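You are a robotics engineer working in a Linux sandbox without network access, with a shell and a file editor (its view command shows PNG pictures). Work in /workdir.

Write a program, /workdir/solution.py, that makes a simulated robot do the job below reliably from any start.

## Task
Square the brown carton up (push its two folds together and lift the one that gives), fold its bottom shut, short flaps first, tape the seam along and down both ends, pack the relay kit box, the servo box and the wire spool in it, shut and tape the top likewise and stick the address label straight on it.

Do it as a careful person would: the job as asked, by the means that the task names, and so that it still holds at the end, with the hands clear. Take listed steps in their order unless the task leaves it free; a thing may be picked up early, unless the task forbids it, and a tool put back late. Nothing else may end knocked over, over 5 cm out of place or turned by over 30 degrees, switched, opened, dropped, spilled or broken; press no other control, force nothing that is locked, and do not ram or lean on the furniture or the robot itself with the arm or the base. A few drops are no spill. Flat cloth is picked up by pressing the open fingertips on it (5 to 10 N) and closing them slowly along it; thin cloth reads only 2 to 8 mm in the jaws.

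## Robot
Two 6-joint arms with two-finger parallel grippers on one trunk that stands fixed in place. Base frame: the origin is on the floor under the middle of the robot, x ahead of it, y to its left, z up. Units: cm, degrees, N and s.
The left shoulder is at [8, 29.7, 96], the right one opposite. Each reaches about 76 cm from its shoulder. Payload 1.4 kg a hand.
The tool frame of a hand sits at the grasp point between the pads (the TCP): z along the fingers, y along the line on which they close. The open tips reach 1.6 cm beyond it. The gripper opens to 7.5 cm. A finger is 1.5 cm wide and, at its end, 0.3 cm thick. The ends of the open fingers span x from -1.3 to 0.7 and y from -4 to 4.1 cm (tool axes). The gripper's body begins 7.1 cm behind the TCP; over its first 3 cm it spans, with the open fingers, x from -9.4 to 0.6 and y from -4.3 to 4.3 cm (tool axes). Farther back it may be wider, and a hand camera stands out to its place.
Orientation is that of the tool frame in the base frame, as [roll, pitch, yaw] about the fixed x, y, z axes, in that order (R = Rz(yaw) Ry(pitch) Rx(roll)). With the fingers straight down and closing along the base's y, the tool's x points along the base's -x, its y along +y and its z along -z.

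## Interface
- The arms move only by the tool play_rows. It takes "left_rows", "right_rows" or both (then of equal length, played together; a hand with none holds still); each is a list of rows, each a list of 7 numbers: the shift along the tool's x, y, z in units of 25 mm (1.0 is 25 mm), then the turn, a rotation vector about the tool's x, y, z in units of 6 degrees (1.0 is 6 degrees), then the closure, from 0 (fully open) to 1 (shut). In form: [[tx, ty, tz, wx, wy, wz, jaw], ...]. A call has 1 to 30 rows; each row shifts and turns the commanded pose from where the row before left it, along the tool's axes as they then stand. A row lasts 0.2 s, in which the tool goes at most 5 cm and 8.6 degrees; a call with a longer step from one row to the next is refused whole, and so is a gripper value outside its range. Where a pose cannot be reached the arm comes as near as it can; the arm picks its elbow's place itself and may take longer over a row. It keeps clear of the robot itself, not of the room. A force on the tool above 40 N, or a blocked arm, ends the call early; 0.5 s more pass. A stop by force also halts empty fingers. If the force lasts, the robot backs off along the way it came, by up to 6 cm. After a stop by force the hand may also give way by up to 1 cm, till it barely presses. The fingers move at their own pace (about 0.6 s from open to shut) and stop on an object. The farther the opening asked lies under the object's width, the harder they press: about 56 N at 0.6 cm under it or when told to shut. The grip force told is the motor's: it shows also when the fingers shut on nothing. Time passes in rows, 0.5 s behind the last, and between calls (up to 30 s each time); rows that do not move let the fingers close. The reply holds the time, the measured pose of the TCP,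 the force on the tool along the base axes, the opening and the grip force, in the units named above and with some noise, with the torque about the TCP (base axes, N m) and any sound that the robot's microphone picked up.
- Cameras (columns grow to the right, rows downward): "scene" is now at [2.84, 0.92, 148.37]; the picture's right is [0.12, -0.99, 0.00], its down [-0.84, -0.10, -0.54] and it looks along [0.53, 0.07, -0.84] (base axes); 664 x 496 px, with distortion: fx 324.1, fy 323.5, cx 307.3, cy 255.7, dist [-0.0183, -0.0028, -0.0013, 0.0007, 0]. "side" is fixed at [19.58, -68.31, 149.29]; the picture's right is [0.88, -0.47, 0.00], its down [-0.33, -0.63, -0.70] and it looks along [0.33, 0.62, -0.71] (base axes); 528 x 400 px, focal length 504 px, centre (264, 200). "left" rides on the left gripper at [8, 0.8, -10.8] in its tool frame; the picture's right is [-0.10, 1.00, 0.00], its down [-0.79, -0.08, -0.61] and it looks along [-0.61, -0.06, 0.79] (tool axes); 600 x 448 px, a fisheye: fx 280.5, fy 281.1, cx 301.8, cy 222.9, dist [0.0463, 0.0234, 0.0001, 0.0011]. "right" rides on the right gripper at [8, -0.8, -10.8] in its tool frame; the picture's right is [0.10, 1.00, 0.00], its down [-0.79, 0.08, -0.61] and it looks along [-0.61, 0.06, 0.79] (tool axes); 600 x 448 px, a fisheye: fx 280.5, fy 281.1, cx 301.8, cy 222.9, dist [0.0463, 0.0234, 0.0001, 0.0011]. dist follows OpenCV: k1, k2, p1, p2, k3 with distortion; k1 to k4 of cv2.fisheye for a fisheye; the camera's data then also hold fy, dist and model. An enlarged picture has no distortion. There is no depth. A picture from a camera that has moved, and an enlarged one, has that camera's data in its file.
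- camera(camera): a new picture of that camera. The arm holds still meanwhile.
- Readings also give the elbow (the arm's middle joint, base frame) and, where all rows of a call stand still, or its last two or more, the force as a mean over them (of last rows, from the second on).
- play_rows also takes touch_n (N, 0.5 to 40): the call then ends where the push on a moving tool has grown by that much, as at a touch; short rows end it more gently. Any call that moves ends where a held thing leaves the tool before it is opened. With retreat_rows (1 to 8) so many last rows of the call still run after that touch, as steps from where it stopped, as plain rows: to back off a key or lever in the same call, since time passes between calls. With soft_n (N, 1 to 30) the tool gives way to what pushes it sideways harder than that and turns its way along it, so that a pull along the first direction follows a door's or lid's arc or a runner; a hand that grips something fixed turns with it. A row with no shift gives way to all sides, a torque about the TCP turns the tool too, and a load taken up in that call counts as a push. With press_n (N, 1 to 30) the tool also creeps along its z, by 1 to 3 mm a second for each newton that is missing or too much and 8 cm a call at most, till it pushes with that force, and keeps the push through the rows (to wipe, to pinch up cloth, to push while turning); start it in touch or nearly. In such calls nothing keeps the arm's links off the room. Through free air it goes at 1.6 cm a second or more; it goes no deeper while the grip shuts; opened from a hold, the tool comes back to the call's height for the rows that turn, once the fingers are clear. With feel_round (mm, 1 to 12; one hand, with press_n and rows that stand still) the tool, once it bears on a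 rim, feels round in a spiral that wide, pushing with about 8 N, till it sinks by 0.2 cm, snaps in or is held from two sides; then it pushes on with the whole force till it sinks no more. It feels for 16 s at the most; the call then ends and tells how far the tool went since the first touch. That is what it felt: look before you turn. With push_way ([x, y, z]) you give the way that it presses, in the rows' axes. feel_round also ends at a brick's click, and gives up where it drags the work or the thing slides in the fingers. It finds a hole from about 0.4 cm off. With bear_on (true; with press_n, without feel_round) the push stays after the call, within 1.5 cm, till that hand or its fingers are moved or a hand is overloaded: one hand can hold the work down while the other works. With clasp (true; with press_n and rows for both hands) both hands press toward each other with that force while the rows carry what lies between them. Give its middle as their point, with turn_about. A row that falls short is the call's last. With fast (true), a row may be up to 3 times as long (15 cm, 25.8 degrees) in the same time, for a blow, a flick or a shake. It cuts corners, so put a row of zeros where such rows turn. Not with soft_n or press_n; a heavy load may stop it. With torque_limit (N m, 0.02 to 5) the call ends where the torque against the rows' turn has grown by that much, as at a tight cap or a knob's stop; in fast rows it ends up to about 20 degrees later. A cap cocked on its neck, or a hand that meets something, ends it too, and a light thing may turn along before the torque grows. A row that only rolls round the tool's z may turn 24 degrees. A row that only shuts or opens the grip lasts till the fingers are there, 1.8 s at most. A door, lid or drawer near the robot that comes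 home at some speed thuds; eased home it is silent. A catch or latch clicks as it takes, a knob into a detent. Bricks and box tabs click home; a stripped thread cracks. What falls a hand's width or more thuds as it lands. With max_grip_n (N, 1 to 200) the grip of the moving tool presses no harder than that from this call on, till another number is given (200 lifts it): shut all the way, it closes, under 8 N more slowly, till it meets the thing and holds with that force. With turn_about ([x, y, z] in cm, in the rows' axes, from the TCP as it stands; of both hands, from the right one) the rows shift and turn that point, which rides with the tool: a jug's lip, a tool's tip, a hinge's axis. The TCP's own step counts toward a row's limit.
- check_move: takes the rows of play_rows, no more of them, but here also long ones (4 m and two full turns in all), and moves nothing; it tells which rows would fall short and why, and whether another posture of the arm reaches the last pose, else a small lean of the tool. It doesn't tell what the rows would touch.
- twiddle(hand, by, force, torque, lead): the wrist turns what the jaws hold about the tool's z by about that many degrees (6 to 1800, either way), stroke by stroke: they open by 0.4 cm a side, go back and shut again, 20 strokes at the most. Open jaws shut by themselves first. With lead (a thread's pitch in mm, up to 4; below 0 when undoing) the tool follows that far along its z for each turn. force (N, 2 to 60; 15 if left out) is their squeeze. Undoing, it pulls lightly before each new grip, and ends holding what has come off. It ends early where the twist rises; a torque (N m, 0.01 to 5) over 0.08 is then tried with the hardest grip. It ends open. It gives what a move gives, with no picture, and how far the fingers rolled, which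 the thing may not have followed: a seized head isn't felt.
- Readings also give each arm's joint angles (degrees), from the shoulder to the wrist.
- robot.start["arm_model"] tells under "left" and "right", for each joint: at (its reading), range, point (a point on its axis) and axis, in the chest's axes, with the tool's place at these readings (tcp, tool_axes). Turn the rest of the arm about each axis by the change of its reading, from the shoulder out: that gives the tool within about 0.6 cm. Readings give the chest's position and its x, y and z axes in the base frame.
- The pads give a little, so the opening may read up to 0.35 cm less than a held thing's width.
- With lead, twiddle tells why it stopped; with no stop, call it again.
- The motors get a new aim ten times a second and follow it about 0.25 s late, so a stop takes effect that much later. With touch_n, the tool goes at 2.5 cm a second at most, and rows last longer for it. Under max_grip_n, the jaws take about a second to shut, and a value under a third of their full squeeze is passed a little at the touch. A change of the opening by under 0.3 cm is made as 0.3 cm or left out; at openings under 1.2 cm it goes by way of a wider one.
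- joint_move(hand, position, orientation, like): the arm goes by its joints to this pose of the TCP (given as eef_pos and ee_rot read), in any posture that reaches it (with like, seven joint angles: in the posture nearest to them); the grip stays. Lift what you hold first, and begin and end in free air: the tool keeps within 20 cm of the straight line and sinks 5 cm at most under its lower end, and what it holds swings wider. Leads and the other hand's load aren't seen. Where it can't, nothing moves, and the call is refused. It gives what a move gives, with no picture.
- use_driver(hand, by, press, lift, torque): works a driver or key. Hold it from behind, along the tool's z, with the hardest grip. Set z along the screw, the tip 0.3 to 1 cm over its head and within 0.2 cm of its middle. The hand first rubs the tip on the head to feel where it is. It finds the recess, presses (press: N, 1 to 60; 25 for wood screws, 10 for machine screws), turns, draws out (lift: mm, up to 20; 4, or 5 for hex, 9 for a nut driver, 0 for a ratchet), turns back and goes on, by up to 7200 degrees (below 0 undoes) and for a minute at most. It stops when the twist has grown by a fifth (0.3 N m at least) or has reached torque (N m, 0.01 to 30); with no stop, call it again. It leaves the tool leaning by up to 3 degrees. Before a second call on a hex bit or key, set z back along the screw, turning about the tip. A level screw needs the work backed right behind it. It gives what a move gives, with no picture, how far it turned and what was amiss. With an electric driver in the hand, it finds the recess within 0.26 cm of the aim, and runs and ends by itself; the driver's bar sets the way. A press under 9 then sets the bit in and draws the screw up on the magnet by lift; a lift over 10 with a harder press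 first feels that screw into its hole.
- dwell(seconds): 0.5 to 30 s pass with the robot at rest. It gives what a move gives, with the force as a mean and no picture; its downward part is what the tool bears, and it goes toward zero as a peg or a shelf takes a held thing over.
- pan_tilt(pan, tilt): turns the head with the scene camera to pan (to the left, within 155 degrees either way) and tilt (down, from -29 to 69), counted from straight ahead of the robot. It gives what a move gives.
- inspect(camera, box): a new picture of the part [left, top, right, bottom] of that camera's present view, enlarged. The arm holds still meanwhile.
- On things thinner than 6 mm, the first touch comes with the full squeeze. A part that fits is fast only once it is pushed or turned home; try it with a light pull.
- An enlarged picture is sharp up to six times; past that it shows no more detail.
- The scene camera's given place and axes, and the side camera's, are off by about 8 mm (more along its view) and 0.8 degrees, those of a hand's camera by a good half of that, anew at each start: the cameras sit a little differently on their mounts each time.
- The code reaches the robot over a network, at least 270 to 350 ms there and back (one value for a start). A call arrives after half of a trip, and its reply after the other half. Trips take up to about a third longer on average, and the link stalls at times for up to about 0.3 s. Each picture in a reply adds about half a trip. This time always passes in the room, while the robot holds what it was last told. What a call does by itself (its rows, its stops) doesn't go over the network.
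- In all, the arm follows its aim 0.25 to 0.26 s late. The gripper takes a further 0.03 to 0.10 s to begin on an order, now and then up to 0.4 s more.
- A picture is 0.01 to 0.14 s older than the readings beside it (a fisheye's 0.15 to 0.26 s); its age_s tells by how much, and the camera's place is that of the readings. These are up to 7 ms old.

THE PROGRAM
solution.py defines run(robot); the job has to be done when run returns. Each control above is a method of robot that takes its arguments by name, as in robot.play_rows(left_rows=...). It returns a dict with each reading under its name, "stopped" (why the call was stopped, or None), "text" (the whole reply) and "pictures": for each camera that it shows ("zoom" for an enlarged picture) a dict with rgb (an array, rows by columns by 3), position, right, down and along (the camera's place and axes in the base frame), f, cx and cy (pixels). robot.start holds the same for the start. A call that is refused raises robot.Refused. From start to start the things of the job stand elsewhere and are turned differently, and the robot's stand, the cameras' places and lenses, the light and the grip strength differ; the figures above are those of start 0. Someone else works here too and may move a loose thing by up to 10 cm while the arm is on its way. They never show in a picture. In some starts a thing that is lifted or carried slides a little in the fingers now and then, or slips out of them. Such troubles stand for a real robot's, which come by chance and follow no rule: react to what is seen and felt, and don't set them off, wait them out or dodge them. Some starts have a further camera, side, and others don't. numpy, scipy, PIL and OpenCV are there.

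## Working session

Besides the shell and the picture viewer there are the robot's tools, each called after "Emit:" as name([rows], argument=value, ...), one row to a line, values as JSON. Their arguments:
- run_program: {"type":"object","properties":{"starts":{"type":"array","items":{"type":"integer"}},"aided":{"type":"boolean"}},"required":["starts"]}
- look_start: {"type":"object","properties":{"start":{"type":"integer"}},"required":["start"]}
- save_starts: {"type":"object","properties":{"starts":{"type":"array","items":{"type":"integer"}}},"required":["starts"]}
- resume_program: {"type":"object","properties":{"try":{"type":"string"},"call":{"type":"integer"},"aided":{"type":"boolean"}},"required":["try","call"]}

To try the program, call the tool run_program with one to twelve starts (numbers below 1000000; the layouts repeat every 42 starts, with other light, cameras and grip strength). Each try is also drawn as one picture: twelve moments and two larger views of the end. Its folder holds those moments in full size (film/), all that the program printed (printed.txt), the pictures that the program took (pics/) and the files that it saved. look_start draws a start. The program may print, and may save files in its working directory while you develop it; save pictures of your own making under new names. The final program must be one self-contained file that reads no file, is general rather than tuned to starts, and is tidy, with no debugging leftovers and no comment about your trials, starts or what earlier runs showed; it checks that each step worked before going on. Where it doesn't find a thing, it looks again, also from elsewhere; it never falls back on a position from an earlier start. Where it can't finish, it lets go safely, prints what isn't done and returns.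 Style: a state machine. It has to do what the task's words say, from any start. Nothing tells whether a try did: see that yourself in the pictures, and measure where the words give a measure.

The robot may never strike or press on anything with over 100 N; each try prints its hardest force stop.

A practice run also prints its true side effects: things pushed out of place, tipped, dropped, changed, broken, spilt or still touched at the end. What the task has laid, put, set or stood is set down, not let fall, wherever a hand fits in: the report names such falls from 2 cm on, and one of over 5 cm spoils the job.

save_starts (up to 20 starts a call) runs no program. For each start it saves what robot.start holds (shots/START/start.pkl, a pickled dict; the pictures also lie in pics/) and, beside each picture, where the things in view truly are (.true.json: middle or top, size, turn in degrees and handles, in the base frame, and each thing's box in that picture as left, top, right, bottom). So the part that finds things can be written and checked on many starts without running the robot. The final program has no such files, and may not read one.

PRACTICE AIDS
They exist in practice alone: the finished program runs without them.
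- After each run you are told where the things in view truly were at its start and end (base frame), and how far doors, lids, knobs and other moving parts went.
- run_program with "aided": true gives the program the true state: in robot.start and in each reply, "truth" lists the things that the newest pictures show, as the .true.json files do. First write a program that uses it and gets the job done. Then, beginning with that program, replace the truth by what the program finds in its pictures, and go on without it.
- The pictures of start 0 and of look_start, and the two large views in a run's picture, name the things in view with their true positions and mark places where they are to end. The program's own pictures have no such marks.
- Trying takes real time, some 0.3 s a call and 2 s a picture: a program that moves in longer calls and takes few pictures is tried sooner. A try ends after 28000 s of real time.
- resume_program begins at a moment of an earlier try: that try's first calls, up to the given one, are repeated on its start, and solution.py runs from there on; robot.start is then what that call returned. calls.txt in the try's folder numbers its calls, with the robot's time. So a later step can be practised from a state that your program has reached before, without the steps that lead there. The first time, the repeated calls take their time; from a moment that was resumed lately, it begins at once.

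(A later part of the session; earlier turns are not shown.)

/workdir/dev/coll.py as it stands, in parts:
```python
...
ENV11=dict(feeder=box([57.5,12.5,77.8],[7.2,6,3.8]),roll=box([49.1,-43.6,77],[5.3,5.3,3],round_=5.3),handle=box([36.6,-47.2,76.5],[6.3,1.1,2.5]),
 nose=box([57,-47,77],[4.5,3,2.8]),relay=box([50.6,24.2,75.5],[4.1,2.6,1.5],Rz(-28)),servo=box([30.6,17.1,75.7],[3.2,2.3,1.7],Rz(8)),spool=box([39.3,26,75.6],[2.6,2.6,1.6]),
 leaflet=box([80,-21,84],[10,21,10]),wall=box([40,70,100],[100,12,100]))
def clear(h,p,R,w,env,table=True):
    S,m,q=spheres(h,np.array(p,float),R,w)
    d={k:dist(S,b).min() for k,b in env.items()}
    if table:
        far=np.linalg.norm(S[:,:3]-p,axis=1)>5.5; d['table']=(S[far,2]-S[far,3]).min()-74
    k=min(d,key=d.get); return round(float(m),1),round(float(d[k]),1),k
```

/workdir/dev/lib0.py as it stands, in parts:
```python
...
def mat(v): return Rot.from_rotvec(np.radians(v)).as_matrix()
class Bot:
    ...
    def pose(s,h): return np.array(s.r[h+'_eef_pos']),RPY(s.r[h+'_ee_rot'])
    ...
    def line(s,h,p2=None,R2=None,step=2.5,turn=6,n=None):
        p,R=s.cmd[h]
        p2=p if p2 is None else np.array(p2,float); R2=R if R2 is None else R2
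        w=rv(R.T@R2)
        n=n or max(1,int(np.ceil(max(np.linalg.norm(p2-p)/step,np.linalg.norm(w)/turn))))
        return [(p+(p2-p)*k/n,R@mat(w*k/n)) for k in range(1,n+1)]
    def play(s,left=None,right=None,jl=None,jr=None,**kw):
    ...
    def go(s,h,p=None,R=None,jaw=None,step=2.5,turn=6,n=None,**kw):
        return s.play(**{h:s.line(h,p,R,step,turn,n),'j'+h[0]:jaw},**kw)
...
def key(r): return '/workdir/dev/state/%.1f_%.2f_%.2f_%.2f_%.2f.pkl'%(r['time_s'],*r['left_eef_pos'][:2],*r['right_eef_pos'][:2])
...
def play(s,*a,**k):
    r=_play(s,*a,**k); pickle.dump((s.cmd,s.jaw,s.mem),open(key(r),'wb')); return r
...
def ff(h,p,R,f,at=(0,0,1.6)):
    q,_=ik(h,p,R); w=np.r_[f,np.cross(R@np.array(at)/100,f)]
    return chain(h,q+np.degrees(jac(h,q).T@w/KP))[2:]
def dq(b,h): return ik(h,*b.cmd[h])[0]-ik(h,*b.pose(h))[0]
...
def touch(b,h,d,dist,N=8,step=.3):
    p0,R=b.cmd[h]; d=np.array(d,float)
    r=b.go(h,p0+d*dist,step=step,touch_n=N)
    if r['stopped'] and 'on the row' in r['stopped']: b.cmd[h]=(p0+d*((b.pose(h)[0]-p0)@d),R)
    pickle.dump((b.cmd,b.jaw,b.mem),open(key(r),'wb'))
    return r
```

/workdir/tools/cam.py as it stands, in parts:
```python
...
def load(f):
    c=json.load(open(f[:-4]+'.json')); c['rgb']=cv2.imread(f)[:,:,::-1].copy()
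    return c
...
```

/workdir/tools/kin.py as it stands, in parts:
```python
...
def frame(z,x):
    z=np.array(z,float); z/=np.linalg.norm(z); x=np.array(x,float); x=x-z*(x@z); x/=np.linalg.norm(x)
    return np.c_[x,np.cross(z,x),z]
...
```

```bash
cd /workdir; cat runs/014_start11/solution.py | head -30; cat runs/012_start11/solution.py; cat runs/012_start11/printed.txt | cut -c1-220; python3 -c "
import pickle
s=pickle.load(open('shots/11/start.pkl','rb'));print(s['left_eef_pos'],s['right_eef_pos'])"
```

```text
import sys; sys.path.insert(0,'/workdir/dev')
from lib0 import *
from coll import *
def run(robot):
    b=Bot(robot)
    robot.pan_tilt(pan=-15,tilt=58)
    TIP=np.array([.7,0,1.4]); H=(('left',-1),('right',1))
    def pose(d,tip,tilt):
        R=edge_ori(d,tilt,25); return np.array(tip)-R@TIP,R
    tip={'left':np.array([44.7,3.2,76.]),'right':np.array([44.7,-35.2,76.])}
    b.play(*[b.line(h,*pose(d,tip[h]+[0,0,8],7),4,8) for h,d in H],1,1)
    b.play(*[b.line(h,*pose(d,tip[h],7),1.5) for h,d in H])
    for h,d in H:
        rel(b,h,[0,0,-3.5],step=.25,touch_n=6); b.show('touch',[h])
        p,R=b.pose(h); tip[h][2]=(p+R@TIP)[2]+.15
    tip['left'][1]=2.0; tip['right'][1]=-34.1
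    b.play(*[b.line(h,*pose(d,tip[h]+[0,-d,.2],7),n=2) for h,d in H])
    def step(F,tl,tr,lift):
        b.play(*[b.line(h,*ff(h,*pose(d,tip[h]+[0,0,lift*(d>0)],t),[0,d*F,0]),n=3) for (h,d),t in zip(H,(tl,tr))])
        T=[b.pose(h)[0]+b.pose(h)[1]@TIP for h,d in H]
        print(F,tl,tr,*T,'gap %.2f'%(T[0][1]-T[1][1]),b.r['left_force'],b.r['right_force'])
        return b.r['stopped'] or T[0][1]-T[1][1]<34.3
    seq=[(3,7,7,0),(8,7,7,0),(8,7,7,.8)]+[(8,t,t,.8) for t in (3,0,-3,-6)]+[(14,t,t,.8) for t in (-6,-2,2,6)]
    for s in seq:
        if step(*s): break
    truth(b,'in',('scene',))
    for h,d in H: robot.inspect(camera=h,box=[220,120,380,240])
if __name__=='__main__':
    for h,d,y in (('left',-1,2.),('right',1,-34.1)):
        for t in (7,-6):
import sys; sys.path.insert(0,'/workdir/dev')
from lib0 import *
import time
def run(robot):
    b=Bot(robot); t0=time.time()
    Rr=ori(1,65,.6,-30); Rl=ori(-1,55,.7,20)
    b.cmd['left']=(np.array([43.37,2.33,76.59]),Rl); b.cmd['right']=(np.array([43.39,-33.92,76.07]),Rr)
    tgt={'left':(76.55,Rl),'right':(75.95,Rr)}
    for k in range(14):
        P={}
        for h,d in (('left',-1),('right',1)):
            p,R=b.pose(h); c,C=b.cmd[h]
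            c=c+[.6*(43.4-p[0]),d*.45,.7*(tgt[h][0]-p[2])]; C=mat(.7*rv(tgt[h][1]@R.T))@C
            P[h]=b.line(h,c,C,n=2)
        b.play(P['left'],P['right']); b.show('in')
        if b.r['stopped'] or b.pose('left')[0][1]-b.pose('right')[0][1]<35.3: break
    truth(b,'in',('scene','side'))
NO SAVED STATE
in l t=22.7 [43.51  2.31 76.35] err [ 0.2   0.43 -0.3 ] [ 1.6 -0.4 -0.5] F [-4.8, 6.2, 4.8] w 0.0
in r t=22.7 [ 43.34 -34.38  75.81] err [-0.08 -0.91 -0.36] [-2.3  1.  -1.1] F [1.3, -5.1, -0.4] w 0.0
in l t=24.0 [43.5   2.22 76.34] err [ 0.26  0.79 -0.45] [ 2.4 -0.5  0. ] F [-2.8, 8.2, 7.0] w 0.0
in r t=24.0 [ 43.61 -34.34  75.86] err [ 0.15 -1.32 -0.41] [-3.3  0.7 -1.5] F [0.5, -4.7, 0.1] w 0.0
in l t=25.2 [43.49  2.17 76.31] err [ 0.31  1.19 -0.62] [ 3.3 -0.5  0.6] F [-8.1, 13.7, 10.6] w 0.0
in r t=25.2 [ 43.69 -34.32  75.85] err [ 0.36 -1.75 -0.48] [-4.4  0.2 -1.9] F [0.7, -3.9, -1.2] w 0.0
in l t=26.6 [43.48  2.11 76.3 ] err [ 0.35  1.58 -0.8 ] [ 4.4 -0.3  1.1] F [-8.0, 14.6, 13.9] w 0.0
in r t=26.6 [ 43.68 -34.26  75.9 ] err [ 0.52 -2.14 -0.5 ] [-5.4 -0.2 -2.3] F [4.6, -8.2, -5.7] w 0.0
in l t=27.8 [43.45  2.06 76.28] err [ 0.37  1.98 -1.  ] [ 5.4 -0.1  1.7] F [-8.9, 18.0, 16.4] w 0.0
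in r t=27.8 [ 43.74 -34.17  75.9 ] err [ 0.75 -2.5  -0.53] [-6.5 -0.7 -2.5] F [3.0, -10.2, -3.4] w 0.0
in l t=29.1 [43.41  2.   76.27] err [ 0.36  2.37 -1.19] [ 6.5 -0.1  2.4] F [-5.5, 17.5, 20.2] w 0.0
in r t=29.1 [ 43.8  -34.09  75.9 ] err [ 1.02 -2.87 -0.57] [-7.8 -1.2 -2.8] F [1.7, -12.3, -4.0] w 0.0
in l t=30.4 [43.45  1.97 76.27] err [ 0.4   2.79 -1.39] [7.6 0.2 3.1] F [-15.7, 22.7, 23.2] w 0.0
in r t=30.4 [ 43.79 -34.08  75.88] err [ 1.25 -3.31 -0.62] [-9.  -1.5 -3. ] F [-2.4, -9.3, -0.4] w 0.0
in l t=31.6 [43.39  1.91 76.21] err [ 0.37  3.18 -1.65] [8.7 0.5 3.6] F [-10.2, 23.5, 27.8] w 0.0
in r t=31.6 [ 43.73 -34.01  75.87] err [ 1.42 -3.69 -0.68] [-10.   -2.   -3.2] F [2.0, -13.7, -1.3] w 0.0
STOP stopped in row 2 (left hand): the force on the tool passed its limit at 40 N (the readings are from after the stop); the commanded pose is now the measured one
in l t=32.9 [43.47  1.89 76.42] err [0. 0. 0.] [0. 0. 0.] F [-3.7, 2.0, 3.0] w 0.0
in r t=32.9 [ 44.01 -34.81  75.84] err [0. 0. 0.] [0. 0. 0.] F [1.8, -2.9, -1.1] w 0.0
in t=33  rw:2 lw:2 rbf:-0 bw:178 lbf:0 ltf:0 rtf:-0 bbf:0 fbf:0 ftf:0 C [44.4, -8.6, 74.2] yaw -88.0 tilt 0
[34.74, 19.18, 95.54] [32.17, -9.08, 95.6]
```

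```bash
cd /workdir; cat >> dev/lib0.py <<'E'
def variant(): 
    import re; return int(re.search(r'start(\d+)',os.getcwd()).group(1))//42
def tr(b,tag,cams=('scene',)):
    T={}
    for c in cams:
        for t in b.robot.camera(camera=c).get('truth',[]): T[t['name']]=t
    s=tag
    for n,t in T.items():
        if 'now' in t and (abs(t['now'])>.25) and n!='brown carton back wall': s+=' %s:%.1f'%(''.join(w[0] for w in n.split()[2:]),t['now'])
    c=T.get('brown carton')
    if c: s+=' C %s yaw %s tilt %s'%(c['centre'],c['yaw'],c['tilt'])
    print(s); return T
E
cat > solution.py <<'E'
import sys; sys.path.insert(0,'/workdir/dev')
from lib0 import *
from coll import *
H=(('left',-1),('right',1))
TIP=np.array([0,0,1.6])
def face(d,tip,tilt,lean=15):
    R=mat([0,-lean,0])@mat([d*tilt,0,0])@frame([0,0,-1],[-1,0,0]); return np.array(tip)-R@TIP,R
def run(robot):
    b=Bot(robot); V=variant()
    robot.pan_tilt(pan=-15,tilt=58)
    tilt={0:14,1:14,2:26}[V]
    tip={'left':np.array([42.,3.3,76.]),'right':np.array([42.,-35.2,76.])}
    def tp(h): return b.pose(h)[0]+b.pose(h)[1]@TIP
    b.play(*[b.line(h,*face(d,tip[h]+[0,0,8],tilt),4,8) for h,d in H],1,1)
    b.play(*[b.line(h,*face(d,tip[h],tilt),1.5) for h,d in H])
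    z0={}
    for h,d in H:
        touch(b,h,[0,0,-1],3,10); z0[h]=tp(h)[2]
    print(z0)
    tip['left'][1:]=2.3,z0['left']+.25; tip['right'][1:]=-34.3,z0['right']+.45
    dz={h:.3 for h,d in H}
    def step(F,lift,n=3):
        b.play(*[b.line(h,*ff(h,*face(d,tip[h]+[0,-d*.5*(F==0),dz[h]+lift*(d>0)],tilt),[0,d*F,0]),n=n) for h,d in H])
        T=[tp(h) for h,d in H]
        for (h,d),t in zip(H,T): dz[h]+=.5*(tip[h][2]+lift*(d>0)-t[2])
        tr(b,'F%d %s %s gap %.2f Fy %s %s'%(F,T[0]-[0,0,z0['left']],T[1]-[0,0,z0['right']],T[0][1]-T[1][1],b.r['left_force'][1],b.r['right_force'][1]))
        return b.r['stopped'] or T[0][1]-T[1][1]<32
    L=4 if V==1 else 0
    seq=[(0,0),(0,0),(5,0),(10,0),(10,L),(15,L),(20,L),(25,L),(30,L),(35,L)]
    for s in seq:
        if step(*s): break
if __name__=='__main__':
    for h,d,y in (('left',-1,3.3),('right',1,-35.2)):
        for t in (14,26): print(clear(h,*face(d,[42,y,74],t),0,ENV11))
E
python3 solution.py
```

```text
(71.3, 1.0, 'feeder')
(68.0, 0.6, 'feeder')
(62.8, 0.6, 'roll')
(58.6, -0.3, 'roll')
```

```bash
cd /workdir; sed -i 's/lean=15/lean=25/; s/\[42\.,/[41.,/g; s/\[42,y/[41,y/' solution.py; python3 solution.py
```

```text
(61.2, 3.8, 'feeder')
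(55.0, 3.0, 'feeder')
(48.3, 1.8, 'roll')
(54.6, 0.6, 'roll')
```

Emit:
run_program(starts=[11,53,95], aided=true)

```text
start 11: the program ran to its end; ended at 20 s after 13 calls; force stops 0; side effects: post carton back is still touched; picture: runs/017_start11/film.png
truly, at the start (base frame, cm): brown carton middle [44.5, -8.5, 74.2], turned -90.0 degrees; relay kit box middle [50.6, 24.2, 75.5], turned -28.0 degrees; brown carton inside top [40.0, -8.5, 81.8], turned -90.0 degrees; servo box middle [30.6, 17.1, 75.7], turned 8.0 degrees; wire spool middle [39.3, 26.0, 75.6], turned 77.0 degrees; address label middle [55.5, 12.5, 81.5], turned -90.0 degrees; brown carton left bottom flap middle [36.0, -5.5, 74.8], turned to 0.0 degrees (shut 90.0, open 0.0); brown carton front bottom flap middle [35.6, -8.5, 74.2], turned to 0.0 degrees (shut 90.0, open 0.0); brown carton left wall middle [44.5, -5.5, 74.8], turned to 2.0 degrees (shut 90.0, open 0.0); brown carton back bottom flap middle [35.6, -23.5, 75.1], turned to 0.0 degrees (shut 90.0, open 0.0); brown carton right bottom flap middle [36.0, -26.5, 74.4], turned to -0.0 degrees (shut 90.0, open 0.0); brown carton back wall middle [44.5, -23.5, 75.1], turned to 178.0 degrees (shut 90.0, open 0.0); brown carton left top flap middle [53.0, -5.5, 74.8], turned to 0.0 degrees (shut 90.0, open 0.0); brown carton right wall middle [44.5, -26.5, 74.4], turned to 2.0 degrees (shut 90.0, open 0.0); brown carton front top flap middle [53.4, -8.5, 74.2], turned to 0.0 degrees (shut 90.0, open 0.0); label feeder middle [58.1, 12.5, 77.7], turned -90.0 degrees
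truly, at the end (base frame, cm): brown carton middle [45.6, -6.5, 74.2], turned -96.0 degrees; relay kit box middle [50.6, 24.2, 75.5], turned -28.0 degrees; brown carton inside top [41.2, -6.0, 81.8], turned -96.0 degrees; servo box middle [30.6, 17.1, 75.7], turned 8.0 degrees; wire spool middle [39.3, 26.0, 75.6], turned 77.0 degrees; address label middle [55.5, 12.5, 81.5], turned -90.0 degrees; brown carton left bottom flap middle [37.5, -2.6, 74.8], turned to 0.0 degrees (shut 90.0, open 0.0); brown carton left wall middle [45.9, -3.5, 74.8], turned to 2.0 degrees (shut 90.0, open 0.0); brown carton front bottom flap middle [36.8, -5.5, 74.2], turned to 0.0 degrees (shut 90.0, open 0.0); brown carton right wall middle [43.7, -24.4, 74.4], turned to 2.0 degrees (shut 90.0, open 0.0); brown carton right bottom flap middle [35.2, -23.4, 74.4], turned to -0.0 degrees (shut 90.0, open 0.0); brown carton back wall middle [44.0, -21.4, 75.1], turned to 178.0 degrees (shut 90.0, open 0.0); brown carton back bottom flap middle [35.2, -20.4, 75.1], turned to 0.0 degrees (shut 90.0, open 0.0); brown carton left top flap middle [54.4, -4.4, 74.8], turned to 0.0 degrees (shut 90.0, open 0.0); brown carton right top flap middle [52.1, -25.3, 74.4], turned to -0.0 degrees (shut 90.0, open 0.0); red tape gun middle [45.9, -45.1, 76.9], turned 2.0 degrees
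truly, parts that move: brown carton left bottom flap turns from 90 (shut) to 0 (open) degrees: 0 at the start, 0 to 0 on the way, 0 at the end; brown carton front bottom flap turns from 90 (shut) to 0 (open) degrees: 0 at the start, 0 to 0 on the way, 0 at the end; brown carton left wall turns from 90 (shut) to 0 (open) degrees: 2 at the start, 2 to 2 on the way, 2 at the end; brown carton back bottom flap turns from 90 (shut) to 0 (open) degrees: 0 at the start, 0 to 0 on the way, 0 at the end; brown carton right bottom flap turns from 90 (shut) to 0 (open) degrees: -0 at the start, -0 to -0 on the way, -0 at the end; brown carton back wall turns from 90 (shut) to 0 (open) degrees: 178 at the start, 178 to 178 on the way, 178 at the end; brown carton left top flap turns from 90 (shut) to 0 (open) degrees: 0 at the start, 0 to 0 on the way, 0 at the end; brown carton right wall turns from 90 (shut) to 0 (open) degrees: 2 at the start, 2 to 2 on the way, 2 at the end
STOP stopped in row 8 (left hand): the force on the tool changed by as much as was asked; the c
STOP stopped in row 9 (right hand): the force on the tool changed by as much as was asked; the 
{'left': np.float64(74.75557497752237), 'right': np.float64(74.32709289885825)}
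F0 [40.78  2.78  0.37] [ 41.04 -34.94   0.68] gap 37.72 Fy 0.1 -2.0 rw:2.0 lw:2.0 C [44.5, -8.5, 74.2] yaw -90.0 tilt 0
F0 [40.73  2.78  0.36] [ 40.98 -34.86   0.63] gap 37.64 Fy 0.4 -1.9 rw:2.0 lw:2.0 C [44.5, -8.5, 74.2] yaw -90.0 tilt 0
F5 [41.17  0.76  1.26] [ 40.56 -33.36   0.6 ] gap 34.12 Fy 3.2 -1.1 lw:2.0 rw:2.0 C [44.9, -7.7, 74.2] yaw -92.0 tilt 0
F10 [41.53 -1.19  1.81] [ 40.03 -31.71   0.79] gap 30.51 Fy 0.1 -0.8 lw:2.0 rw:2.0 C [45.6, -6.5, 74.2] yaw -96.0 tilt 0

start 53: the program ran to its end; ended at 19 s after 13 calls; force stops 0; side effects: post carton back is still touched; picture: runs/017_start53/film.png
truly, at the start (base frame, cm): relay kit box middle [50.6, 24.2, 75.5], turned -28.0 degrees; brown carton inside top [40.0, -8.5, 81.8], turned -90.0 degrees; servo box middle [30.6, 17.1, 75.7], turned 8.0 degrees; wire spool middle [39.3, 26.0, 75.6], turned 77.0 degrees; address label middle [55.5, 12.5, 81.5], turned -90.0 degrees; brown carton left bottom flap middle [36.0, -5.5, 74.8], turned to 0.0 degrees (shut 90.0, open 0.0); brown carton front bottom flap middle [35.6, -8.5, 74.2], turned to 0.0 degrees (shut 90.0, open 0.0); brown carton back bottom flap middle [35.6, -23.5, 75.1], turned to 0.0 degrees (shut 90.0, open 0.0); brown carton left wall middle [44.5, -5.5, 74.8], turned to 2.0 degrees (shut 90.0, open 0.0); brown carton right bottom flap middle [36.0, -26.5, 74.4], turned to -0.0 degrees (shut 90.0, open 0.0); brown carton back wall middle [44.5, -23.5, 75.1], turned to 178.0 degrees (shut 90.0, open 0.0); brown carton right wall middle [44.5, -26.5, 74.4], turned to 2.0 degrees (shut 90.0, open 0.0); brown carton left top flap middle [53.0, -5.5, 74.8], turned to 0.0 degrees (shut 90.0, open 0.0); brown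 carton front top flap middle [53.4, -8.5, 74.2], turned to 0.0 degrees (shut 90.0, open 0.0); label feeder middle [58.1, 12.5, 77.7], turned -90.0 degrees; brown carton back top flap middle [53.4, -23.5, 75.1], turned to 0.0 degrees (shut 90.0, open 0.0)
truly, at the end (base frame, cm): relay kit box middle [50.6, 24.2, 75.5], turned -28.0 degrees; brown carton inside top [41.0, -6.1, 81.8], turned -95.0 degrees; servo box middle [30.6, 17.1, 75.7], turned 8.0 degrees; wire spool middle [39.3, 26.0, 75.6], turned 77.0 degrees; address label middle [55.5, 12.5, 81.5], turned -90.0 degrees; brown carton left bottom flap middle [37.3, -2.8, 74.8], turned to 0.0 degrees (shut 90.0, open 0.0); brown carton left wall middle [45.8, -3.5, 74.8], turned to 2.0 degrees (shut 90.0, open 0.0); brown carton front bottom flap middle [36.6, -5.7, 74.2], turned to 0.0 degrees (shut 90.0, open 0.0); brown carton right wall middle [43.9, -24.5, 74.4], turned to 2.0 degrees (shut 90.0, open 0.0); brown carton right bottom flap middle [35.4, -23.7, 74.4], turned to -0.0 degrees (shut 90.0, open 0.0); brown carton back wall middle [44.1, -21.5, 75.1], turned to 178.0 degrees (shut 90.0, open 0.0); brown carton back bottom flap middle [35.3, -20.7, 75.1], turned to 0.0 degrees (shut 90.0, open 0.0); brown carton left top flap middle [54.2, -4.3, 74.8], turned to 0.0 degrees (shut 90.0, open 0.0); brown carton right top flap middle [52.3, -25.2, 74.4], turned to -0.0 degrees (shut 90.0, open 0.0); red tape gun middle [45.8, -45.1, 76.9], turned 2.0 degrees; brown carton front top flap middle [54.3, -7.3, 74.2], turned to 0.0 degrees (shut 90.0, open 0.0)
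truly, parts that move: brown carton left bottom flap turns from 90 (shut) to 0 (open) degrees: 0 at the start, 0 to 0 on the way, 0 at the end; brown carton front bottom flap turns from 90 (shut) to 0 (open) degrees: 0 at the start, 0 to 0 on the way, 0 at the end; brown carton back bottom flap turns from 90 (shut) to 0 (open) degrees: 0 at the start, 0 to 0 on the way, 0 at the end; brown carton left wall turns from 90 (shut) to 0 (open) degrees: 2 at the start, 2 to 2 on the way, 2 at the end; brown carton right bottom flap turns from 90 (shut) to 0 (open) degrees: -0 at the start, -0 to -0 on the way, -0 at the end; brown carton back wall turns from 90 (shut) to 0 (open) degrees: 178 at the start, 178 to 178 on the way, 178 at the end; brown carton right wall turns from 90 (shut) to 0 (open) degrees: 2 at the start, 2 to 2 on the way, 2 at the end; brown carton left top flap turns from 90 (shut) to 0 (open) degrees: 0 at the start, 0 to 0 on the way, 0 at the end
STOP stopped in row 8 (left hand): the force on the tool changed by as much as was asked; the c
STOP stopped in row 9 (right hand): the force on the tool changed by as much as was asked; the 
{'left': np.float64(74.78730954846691), 'right': np.float64(74.33424840448292)}
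F0 [40.84  2.76  0.4 ] [ 41.14 -35.05   0.59] gap 37.81 Fy -0.2 -2.0 rw:2.0 lw:2.0
F0 [40.85  2.78  0.37] [ 41.06 -35.03   0.56] gap 37.81 Fy 2.7 -2.0 rw:2.0 lw:2.0
F5 [41.28  0.78  1.13] [ 40.61 -33.44   0.62] gap 34.22 Fy 4.4 -2.1 lw:2.0 rw:2.0
F10 [41.66 -0.99  1.73] [ 40.28 -31.91   0.87] gap 30.92 Fy 4.3 -1.3 lw:2.0 rw:2.0

start 95: the program ran to its end; ended at 19 s after 13 calls; force stops 0; side effects: none; picture: runs/017_start95/film.png
truly, at the start (base frame, cm): brown carton middle [44.5, -8.5, 74.2], turned -90.0 degrees; relay kit box middle [50.6, 24.2, 75.5], turned -28.0 degrees; brown carton inside top [40.0, -8.5, 81.8], turned -90.0 degrees; servo box middle [30.6, 17.1, 75.7], turned 8.0 degrees; wire spool middle [39.3, 26.0, 75.6], turned 77.0 degrees; address label middle [55.5, 12.5, 81.5], turned -90.0 degrees; brown carton left bottom flap middle [36.0, -5.5, 74.8], turned to 0.0 degrees (shut 90.0, open 0.0); brown carton front bottom flap middle [35.6, -8.5, 74.2], turned to 0.0 degrees (shut 90.0, open 0.0); brown carton back bottom flap middle [35.6, -23.5, 75.1], turned to 0.0 degrees (shut 90.0, open 0.0); brown carton left wall middle [44.5, -5.5, 74.8], turned to 2.0 degrees (shut 90.0, open 0.0); brown carton right bottom flap middle [36.0, -26.5, 74.4], turned to -0.0 degrees (shut 90.0, open 0.0); brown carton back wall middle [44.5, -23.5, 75.1], turned to 178.0 degrees (shut 90.0, open 0.0); label feeder middle [58.1, 12.5, 77.7], turned -90.0 degrees; brown carton left top flap middle [53.0, -5.5, 74.8], turned to 0.0 degrees (shut 90.0, open 0.0); brown carton front top flap middle [53.4, -8.5, 74.2], turned to 0.0 degrees (shut 90.0, open 0.0); brown carton back top flap middle [53.4, -23.5, 75.1], turned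 to 0.0 degrees (shut 90.0, open 0.0)
truly, at the end (base frame, cm): brown carton middle [45.4, -6.9, 74.2], turned -95.0 degrees; relay kit box middle [50.6, 24.2, 75.5], turned -28.0 degrees; brown carton inside top [41.0, -6.5, 81.8], turned -95.0 degrees; servo box middle [30.6, 17.1, 75.7], turned 8.0 degrees; wire spool middle [39.3, 26.0, 75.6], turned 77.0 degrees; address label middle [55.5, 12.5, 81.5], turned -90.0 degrees; brown carton left bottom flap middle [37.3, -3.1, 74.8], turned to 0.0 degrees (shut 90.0, open 0.0); brown carton left wall middle [45.7, -3.9, 74.8], turned to 2.0 degrees (shut 90.0, open 0.0); brown carton front bottom flap middle [36.6, -6.1, 74.2], turned to 0.0 degrees (shut 90.0, open 0.0); brown carton right wall middle [43.8, -24.8, 74.4], turned to 2.0 degrees (shut 90.0, open 0.0); brown carton right bottom flap middle [35.3, -24.0, 74.4], turned to -0.0 degrees (shut 90.0, open 0.0); brown carton back wall middle [44.0, -21.8, 75.1], turned to 178.0 degrees (shut 90.0, open 0.0); brown carton back bottom flap middle [35.2, -21.0, 75.1], turned to 0.0 degrees (shut 90.0, open 0.0); brown carton left top flap middle [54.2, -4.7, 74.8], turned to 0.0 degrees (shut 90.0, open 0.0); red tape gun middle [45.8, -45.1, 76.9], turned 2.0 degrees; brown carton front top flap middle [54.3, -7.7, 74.2], turned to 0.0 degrees (shut 90.0, open 0.0)
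truly, parts that move: brown carton left bottom flap turns from 90 (shut) to 0 (open) degrees: 0 at the start, 0 to 0 on the way, 0 at the end; brown carton front bottom flap turns from 90 (shut) to 0 (open) degrees: 0 at the start, 0 to 0 on the way, 0 at the end; brown carton back bottom flap turns from 90 (shut) to 0 (open) degrees: 0 at the start, 0 to 0 on the way, 0 at the end; brown carton left wall turns from 90 (shut) to 0 (open) degrees: 2 at the start, 2 to 2 on the way, 2 at the end; brown carton right bottom flap turns from 90 (shut) to 0 (open) degrees: -0 at the start, -0 to -0 on the way, -0 at the end; brown carton back wall turns from 90 (shut) to 0 (open) degrees: 178 at the start, 178 to 178 on the way, 178 at the end; brown carton left top flap turns from 90 (shut) to 0 (open) degrees: 0 at the start, 0 to 0 on the way, 0 at the end; brown carton front top flap turns from 90 (shut) to 0 (open) degrees: 0 at the start, 0 to 0 on the way, 0 at the end
STOP stopped in row 7 (left hand): the force on the tool changed by as much as was asked; the c
STOP stopped in row 9 (right hand): the force on the tool changed by as much as was asked; the 
{'left': np.float64(74.91798166578502), 'right': np.float64(74.34167470875487)}
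F0 [40.92  2.63  0.43] [ 40.84 -34.87   0.54] gap 37.50 Fy 0.1 -2.9 lw:2.0 C [44.5, -8.5, 74.2] yaw -90.0 tilt 0
F0 [40.94  2.62  0.46] [ 40.85 -34.86   0.55] gap 37.48 Fy 0.7 -2.9 lw:2.0 C [44.5, -8.5, 74.2] yaw -90.0 tilt 0
F5 [41.23  1.02  1.25] [ 40.25 -33.35   0.71] gap 34.38 Fy 2.1 -2.6 lw:2.0 C [45.0, -7.8, 74.2] yaw -93.0 tilt 0
F10 [41.3  -0.42  1.79] [ 39.7  -31.88   1.24] gap 31.46 Fy 4.0 -0.6 lw:2.0 C [45.4, -6.9, 74.2] yaw -95.0 tilt 0
```

```bash
cd /workdir; cat > solution.py <<'E'
import sys; sys.path.insert(0,'/workdir/dev')
from lib0 import *
from coll import *
H=(('left',-1),('right',1))
TIP=np.array([0,0,1.6])
def face(d,tip,tilt,lean=30):
    R=mat([d*tilt,0,0])@mat([0,-lean,0])@frame([0,0,-1],[-1,0,0]); return np.array(tip)-R@TIP,R
def run(robot):
    b=Bot(robot); V=variant()
    robot.pan_tilt(pan=-15,tilt=58)
    tilt={'left':33,'right':{0:8,1:20}[V]}
    tip={'left':np.array([44.,3.3,76.]),'right':np.array([44.,-35.2,76.])}
    def tp(h): return b.pose(h)[0]+b.pose(h)[1]@TIP
    b.play(*[b.line(h,*face(d,tip[h]+[0,0,8],tilt[h]),4,8) for h,d in H],1,1)
    b.play(*[b.line(h,*face(d,tip[h],tilt[h]),1.5) for h,d in H])
    z0={}
    for h,d in H:
        touch(b,h,[0,0,-1],3,10); z0[h]=tp(h)[2]
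    print(z0); tip['left']=tp('left'); dz=.55
    for y in (-35,-34,-33,-32,-31.3):
        tip['right'][1:]=y,z0['right']+dz
        b.go('right',*face(1,tip['right'],tilt['right']),n=2); print(tp('left'),tp('right'),dq(b,'right'))
        dz+=.6*(z0['right']+.3-tp('right')[2])
    tip['right'][1]=tp('right')[1]
    def step(F,lift,n=3):
        b.play(*[b.line(h,*ff(h,*face(d,tip[h]+[0,0,lift*(d>0)],tilt[h]),[0,d*F*(1 if d>0 else .7),-3*(d<0)]),n=n) for h,d in H])
        T=[tp(h) for h,d in H]
        tr(b,'F%d %s %s gap %.2f F %s %s'%(F,T[0]-[0,0,z0['left']],T[1]-[0,0,z0['right']],T[0][1]-T[1][1],b.r['left_force'],b.r['right_force']))
        return b.r['stopped'] or T[0][1]-T[1][1]<32
    for s in [(6,0),(6,.8),(12,.8),(17,.8),(22,.8),(27,.8),(32,.8),(37,.8)]:
        if step(*s): break
if __name__=='__main__':
    print(clear('left',*face(-1,[44,3.3,74],33),0,ENV11))
    for t in (8,20): print(clear('right',*face(1,[44,-35.2,74],t),0,ENV11))
E
python3 solution.py
```

```text
(51.9, 1.7, 'feeder')
(47.4, 1.3, 'roll')
(51.1, 0.3, 'roll')
```

Emit:
run_program(starts=[11,53], aided=true)

```text
start 11: the program ran to its end; ended at 34 s after 26 calls; force stops 0; side effects: post carton is still touched; post carton back is still touched; picture: runs/018_start11/film.png
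truly, at the start (base frame, cm): brown carton middle [44.5, -8.5, 74.2], turned -90.0 degrees; relay kit box middle [50.6, 24.2, 75.5], turned -28.0 degrees; brown carton inside top [40.0, -8.5, 81.8], turned -90.0 degrees; servo box middle [30.6, 17.1, 75.7], turned 8.0 degrees; wire spool middle [39.3, 26.0, 75.6], turned 77.0 degrees; address label middle [55.5, 12.5, 81.5], turned -90.0 degrees; brown carton left bottom flap middle [36.0, -5.5, 74.8], turned to 0.0 degrees (shut 90.0, open 0.0); brown carton front bottom flap middle [35.6, -8.5, 74.2], turned to 0.0 degrees (shut 90.0, open 0.0); brown carton left wall middle [44.5, -5.5, 74.8], turned to 2.0 degrees (shut 90.0, open 0.0); brown carton back bottom flap middle [35.6, -23.5, 75.1], turned to 0.0 degrees (shut 90.0, open 0.0); brown carton right bottom flap middle [36.0, -26.5, 74.4], turned to -0.0 degrees (shut 90.0, open 0.0); brown carton back wall middle [44.5, -23.5, 75.1], turned to 178.0 degrees (shut 90.0, open 0.0); brown carton left top flap middle [53.0, -5.5, 74.8], turned to 0.0 degrees (shut 90.0, open 0.0); brown carton right wall middle [44.5, -26.5, 74.4], turned to 2.0 degrees (shut 90.0, open 0.0); brown carton front top flap middle [53.4, -8.5, 74.2], turned to 0.0 degrees (shut 90.0, open 0.0); label feeder middle [58.1, 12.5, 77.7], turned -90.0 degrees
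truly, at the end (base frame, cm): brown carton middle [45.0, -6.3, 74.2], turned -92.0 degrees; relay kit box middle [50.6, 24.2, 75.5], turned -28.0 degrees; brown carton inside top [40.6, -6.2, 81.9], turned -92.0 degrees; servo box middle [30.6, 17.1, 75.7], turned 8.0 degrees; wire spool middle [39.3, 26.0, 75.6], turned 77.0 degrees; address label middle [55.5, 12.5, 81.5], turned -90.0 degrees; brown carton right wall middle [44.4, -24.3, 74.9], turned to 5.4 degrees (shut 90.0, open 0.0); brown carton left wall middle [45.1, -3.3, 75.3], turned to 5.4 degrees (shut 90.0, open 0.0); brown carton left bottom flap middle [36.7, -3.0, 75.4], turned to 0.0 degrees (shut 90.0, open 0.0); brown carton right bottom flap middle [35.9, -24.0, 74.9], turned to -0.0 degrees (shut 90.0, open 0.0); brown carton back wall middle [44.5, -21.3, 76.0], turned to 174.6 degrees (shut 90.0, open 0.0); brown carton right top flap middle [52.9, -24.6, 74.8], turned to 0.1 degrees (shut 90.0, open 0.0); brown carton back bottom flap middle [35.6, -21.0, 76.0], turned to 0.0 degrees (shut 90.0, open 0.0); brown carton front bottom flap middle [36.2, -6.0, 74.3], turned to -0.0 degrees (shut 90.0, open 0.0); brown carton left top flap middle [53.6, -3.6, 75.3], turned to 0.0 degrees (shut 90.0, open 0.0); red tape gun middle [45.9, -45.1, 76.9], turned 2.0 degrees
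truly, parts that move: brown carton left bottom flap turns from 90 (shut) to 0 (open) degrees: 0 at the start, 0 to 0 on the way, 0 at the end; brown carton front bottom flap turns from 90 (shut) to 0 (open) degrees: 0 at the start, 0 to 0 on the way, -0 at the end; brown carton left wall turns from 90 (shut) to 0 (open) degrees: 2 at the start, 2 to 5.4 on the way, 5.4 at the end; brown carton back bottom flap turns from 90 (shut) to 0 (open) degrees: 0 at the start, 0 to 0 on the way, 0 at the end; brown carton right bottom flap turns from 90 (shut) to 0 (open) degrees: -0 at the start, -0 to -0 on the way, -0 at the end; brown carton back wall turns from 90 (shut) to 0 (open) degrees: 178 at the start, 174.6 to 178 on the way, 174.6 at the end; brown carton left top flap turns from 90 (shut) to 0 (open) degrees: 0 at the start, 0 to 0 on the way, 0 at the end; brown carton right wall turns from 90 (shut) to 0 (open) degrees: 2 at the start, 2 to 5.4 on the way, 5.4 at the end
STOP stopped in row 6 (left hand): the force on the tool changed by as much as was asked; the c
STOP stopped in row 9 (right hand): the force on the tool changed by as much as was asked; the 
{'left': np.float64(75.09386365116764), 'right': np.float64(74.34846710778125)}
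[43.85  3.42 75.11] [ 43.95 -35.02  74.75] [ 0.12 -0.33  0.2  -0.17  0.15  0.03]
[43.85  3.42 75.11] [ 43.89 -34.12  74.68] [ 0.15 -0.4   0.56 -0.89 -0.02  0.35]
[43.84  3.42 75.11] [ 43.67 -33.08  74.6 ] [ 0.2  -0.37  0.54 -1.42  0.07  0.4 ]
[43.84  3.42 75.11] [ 43.71 -32.33  74.56] [ 0.21 -0.5   0.64 -1.37 -0.59  0.57]
[43.84  3.43 75.11] [ 43.75 -32.24  74.6 ] [ 0.31 -0.44  0.61 -1.22 -2.13  1.16]
F6 [43.75  3.32  0.06] [ 43.75 -32.2    0.32] gap 35.52 F [1.2, 3.0, 2.6] [1.3, -2.6, -3.8] rw:2.0 lw:2.0 C [45.0, -6.6, 74.3] yaw -91.0 tilt 0
F6 [43.75  3.32  0.06] [ 43.88 -32.13   1.06] gap 35.45 F [-0.5, 5.0, 2.9] [0.1, -4.0, -5.3] rw:2.0 lw:2.0 C [45.0, -6.6, 74.5] yaw -91.0 tilt 1
F12 [43.73  3.21  0.12] [ 43.95 -31.89   1.21] gap 35.10 F [-0.1, 8.1, 1.2] [-3.3, -8.8, -1.2] rw:2.0 lw:2.0 C [45.1, -6.6, 74.5] yaw -91.0 tilt 1
F17 [43.74  3.15  0.15] [ 43.8  -31.72   1.19] gap 34.87 F [-0.2, 10.9, 3.7] [2.8, -15.4, -1.0] rw:2.0 lw:2.0 C [45.0, -6.6, 74.5] yaw -91.0 tilt 1
F22 [43.73  3.06  0.2 ] [ 43.68 -31.52   1.17] gap 34.58 F [0.9, 14.2, 2.3] [3.7, -18.8, -2.1] rw:2.0 lw:2.0 C [45.0, -6.5, 74.5] yaw -92.0 tilt 1
F27 [43.73  3.01  0.24] [ 43.62 -31.34   1.16] gap 34.35 F [1.6, 15.9, 3.3] [-0.5, -21.3, 1.1] rw:2.0 lw:2.0 C [45.0, -6.4, 74.5] yaw -92.0 tilt 1
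F32 [43.75  2.98  0.26] [ 43.46 -31.05   1.14] gap 34.03 F [-0.9, 20.6, 6.3] [-2.4, -25.1, -1.1] rw:5.4 lw:5.4 C [45.0, -6.4, 74.2] yaw -92.0 tilt 0
STOP stopped in row 3 (right hand): the arm was blocked; the commanded pose is now the measured
F37 [43.89  3.45  0.1 ] [ 43.51 -31.74   1.1 ] gap 35.20 F [1.0, 5.7, 2.5] [-0.4, -3.8, -1.0] rw:5.4 lw:5.4 C [45.0, -6.3, 74.2] yaw -92.0 tilt 0

start 53: the program ran to its end; ended at 33 s after 26 calls; force stops 0; side effects: post carton is still touched; post carton right is still touched; picture: runs/018_start53/film.png
truly, at the start (base frame, cm): relay kit box middle [50.6, 24.2, 75.5], turned -28.0 degrees; brown carton inside top [40.0, -8.5, 81.8], turned -90.0 degrees; servo box middle [30.6, 17.1, 75.7], turned 8.0 degrees; wire spool middle [39.3, 26.0, 75.6], turned 77.0 degrees; address label middle [55.5, 12.5, 81.5], turned -90.0 degrees; brown carton left bottom flap middle [36.0, -5.5, 74.8], turned to 0.0 degrees (shut 90.0, open 0.0); brown carton front bottom flap middle [35.6, -8.5, 74.2], turned to 0.0 degrees (shut 90.0, open 0.0); brown carton back bottom flap middle [35.6, -23.5, 75.1], turned to 0.0 degrees (shut 90.0, open 0.0); brown carton left wall middle [44.5, -5.5, 74.8], turned to 2.0 degrees (shut 90.0, open 0.0); brown carton right bottom flap middle [36.0, -26.5, 74.4], turned to -0.0 degrees (shut 90.0, open 0.0); brown carton back wall middle [44.5, -23.5, 75.1], turned to 178.0 degrees (shut 90.0, open 0.0); brown carton right wall middle [44.5, -26.5, 74.4], turned to 2.0 degrees (shut 90.0, open 0.0); brown carton left top flap middle [53.0, -5.5, 74.8], turned to 0.0 degrees (shut 90.0, open 0.0); brown carton front top flap middle [53.4, -8.5, 74.2], turned to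 0.0 degrees (shut 90.0, open 0.0); label feeder middle [58.1, 12.5, 77.7], turned -90.0 degrees; brown carton back top flap middle [53.4, -23.5, 75.1], turned to 0.0 degrees (shut 90.0, open 0.0)
truly, at the end (base frame, cm): relay kit box middle [50.6, 24.2, 75.5], turned -28.0 degrees; brown carton inside top [40.2, -6.2, 81.9], turned -91.0 degrees; servo box middle [30.6, 17.1, 75.7], turned 8.0 degrees; wire spool middle [39.3, 26.0, 75.6], turned 77.0 degrees; address label middle [55.5, 12.5, 81.5], turned -90.0 degrees; brown carton left wall middle [44.6, -3.2, 75.3], turned to 5.5 degrees (shut 90.0, open 0.0); brown carton right wall middle [44.4, -24.3, 74.9], turned to 5.5 degrees (shut 90.0, open 0.0); brown carton left bottom flap middle [36.1, -3.1, 75.4], turned to 0.0 degrees (shut 90.0, open 0.0); brown carton right bottom flap middle [35.9, -24.2, 74.9], turned to -0.0 degrees (shut 90.0, open 0.0); brown carton back wall middle [44.4, -21.2, 76.0], turned to 174.5 degrees (shut 90.0, open 0.0); brown carton left top flap middle [53.1, -3.3, 75.3], turned to 0.0 degrees (shut 90.0, open 0.0); brown carton right top flap middle [52.9, -24.3, 74.9], turned to 0.0 degrees (shut 90.0, open 0.0); brown carton back bottom flap middle [35.6, -21.1, 76.0], turned to 0.0 degrees (shut 90.0, open 0.0); red tape gun middle [45.8, -45.1, 76.9], turned 2.0 degrees; brown carton front bottom flap middle [35.7, -6.2, 74.2], turned to 0.0 degrees (shut 90.0, open 0.0); brown carton back top flap middle [53.3, -21.3, 76.0], turned to 0.0 degrees (shut 90.0, open 0.0)
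truly, parts that move: brown carton left bottom flap turns from 90 (shut) to 0 (open) degrees: 0 at the start, 0 to 0 on the way, 0 at the end; brown carton front bottom flap turns from 90 (shut) to 0 (open) degrees: 0 at the start, 0 to 0 on the way, 0 at the end; brown carton back bottom flap turns from 90 (shut) to 0 (open) degrees: 0 at the start, 0 to 0 on the way, 0 at the end; brown carton left wall turns from 90 (shut) to 0 (open) degrees: 2 at the start, 2 to 5.6 on the way, 5.5 at the end; brown carton right bottom flap turns from 90 (shut) to 0 (open) degrees: -0 at the start, -0 to -0 on the way, -0 at the end; brown carton back wall turns from 90 (shut) to 0 (open) degrees: 178 at the start, 174.4 to 178 on the way, 174.5 at the end; brown carton right wall turns from 90 (shut) to 0 (open) degrees: 2 at the start, 2 to 5.6 on the way, 5.5 at the end; brown carton left top flap turns from 90 (shut) to 0 (open) degrees: 0 at the start, 0 to 0 on the way, 0 at the end
STOP stopped in row 5 (left hand): the force on the tool changed by as much as was asked; the c
STOP stopped in row 9 (right hand): the force on the tool changed by as much as was asked; the 
{'left': np.float64(75.19685757905272), 'right': np.float64(74.38163942545843)}
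[43.77  3.41 75.15] [ 44.03 -35.17  74.8 ] [ 0.32 -0.53  0.56 -0.42  0.16 -0.16]
[43.77  3.41 75.15] [ 43.69 -34.19  74.61] [ 0.39 -0.61  0.85 -1.75  0.02  0.43]
[43.77  3.41 75.15] [ 43.72 -33.11  74.61] [ 0.21 -0.65  0.79 -1.55 -0.11  0.22]
[43.77  3.41 75.14] [ 43.74 -32.39  74.66] [ 0.34 -0.51  0.77 -1.54 -0.62  0.51]
[43.78  3.42 75.14] [ 43.93 -32.25  74.59] [ 0.46 -0.51  0.81 -1.12 -1.95  0.96]
F6 [43.68  3.34 -0.06] [ 44.07 -32.21   0.53] gap 35.55 F [0.1, 2.8, 3.3] [-2.4, -2.8, -1.3] rw:2.0 lw:2.0
F6 [43.67  3.33 -0.05] [ 43.87 -32.21   1.16] gap 35.54 F [1.0, 2.7, 2.6] [2.4, -2.9, -4.8] rw:2.0 lw:2.0
F12 [43.63  3.21 -0.  ] [ 43.68 -31.96   1.13] gap 35.17 F [-1.6, 7.9, 1.9] [3.5, -9.9, -2.7] rw:2.0 lw:2.0
F17 [43.59  3.09  0.06] [ 43.53 -31.8    1.15] gap 34.90 F [5.4, 10.9, 2.7] [4.4, -13.1, -2.2] rw:2.0 lw:2.0
F22 [43.59  3.08  0.15] [ 43.61 -31.56   1.23] gap 34.64 F [-1.6, 15.2, 0.8] [-2.5, -16.0, -0.3] rw:2.0 lw:2.0
F27 [43.61  3.06  0.18] [ 43.49 -31.38   1.27] gap 34.44 F [-2.0, 18.0, 2.0] [-1.6, -17.1, 0.9] rw:2.0 lw:2.0
F32 [43.63  3.03  0.21] [ 43.35 -31.11   1.28] gap 34.14 F [-3.5, 21.9, 3.8] [-0.6, -24.2, -1.7] rw:2.0 lw:2.0
STOP stopped in row 3 (right hand): the arm was blocked; the commanded pose is now the measured
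F37 [43.74  3.5  -0.01] [ 43.52 -31.81   1.15] gap 35.31 F [0.4, 6.2, 0.7] [0.4, -4.4, -0.5] lw:5.5 rw:5.5
```

```bash
cd /workdir
sed -n '20,26p' runs/018_start11/calls.txt; ls dev/state | tail -5; ls dev/state | wc -l
cat > solution.py <<'E'
import sys; sys.path.insert(0,'/workdir/dev')
from lib0 import *
from coll import *
H=(('left',-1),('right',1))
TIP=np.array([0,0,1.6])
def face(d,tip,tilt,lean=30):
    R=mat([d*tilt,0,0])@mat([0,-lean,0])@frame([0,0,-1],[-1,0,0]); return np.array(tip)-R@TIP,R
def run(robot):
    b=Bot(robot); print(key(b.r))
    def tp(h): return b.pose(h)[0]+b.pose(h)[1]@TIP
    L=np.array([43.85,3.42,75.11]); C0=np.array([43.75,-32.24,74.6])
    b.cmd['left']=ff('left',*face(-1,L,33),[0,-32*.7,-3]); b.cmd['right']=ff('right',*face(1,C0+[0,0,.8],8),[0,32,0])
    def arc(t): return C0+15.2*np.array([0,1-np.cos(np.radians(t)),np.sin(np.radians(t))-.035])
    for t,F in ((6,14),(15,10),(30,7),(45,6),(60,5),(75,4),(90,3),(100,2),(110,2)):
        b.play(b.line('left',*ff('left',*face(-1,L,33),[0,-F*.7,-3]),n=4),b.line('right',*ff('right',*face(1,arc(t),8),[0,F,0]),n=4))
        tr(b,'%d %s %s F %s %s'%(t,tp('left'),tp('right')-arc(t),b.r['left_force'],b.r['right_force']))
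    for t in (95,85,75,60,45):
        b.go('right',*face(1,arc(t)+[0,-.5,0],8),n=3); tr(b,'back %d'%t)
    robot.dwell(seconds=10); tr(b,'later')
E
```

```text
20 27.2 s camera
21 28.9 s play_rows
22 29.2 s camera
23 30.9 s play_rows
24 31.3 s camera
25 33.1 s play_rows
26 33.4 s camera
8.1_43.05_4.18_43.15_-35.49.pkl
8.4_40.24_4.09_40.24_-36.03.pkl
8.5_40.13_3.68_40.38_-35.75.pkl
8.6_40.11_3.67_40.25_-35.64.pkl
9.9_44.18_3.87_43.82_-36.04.pkl
115
```

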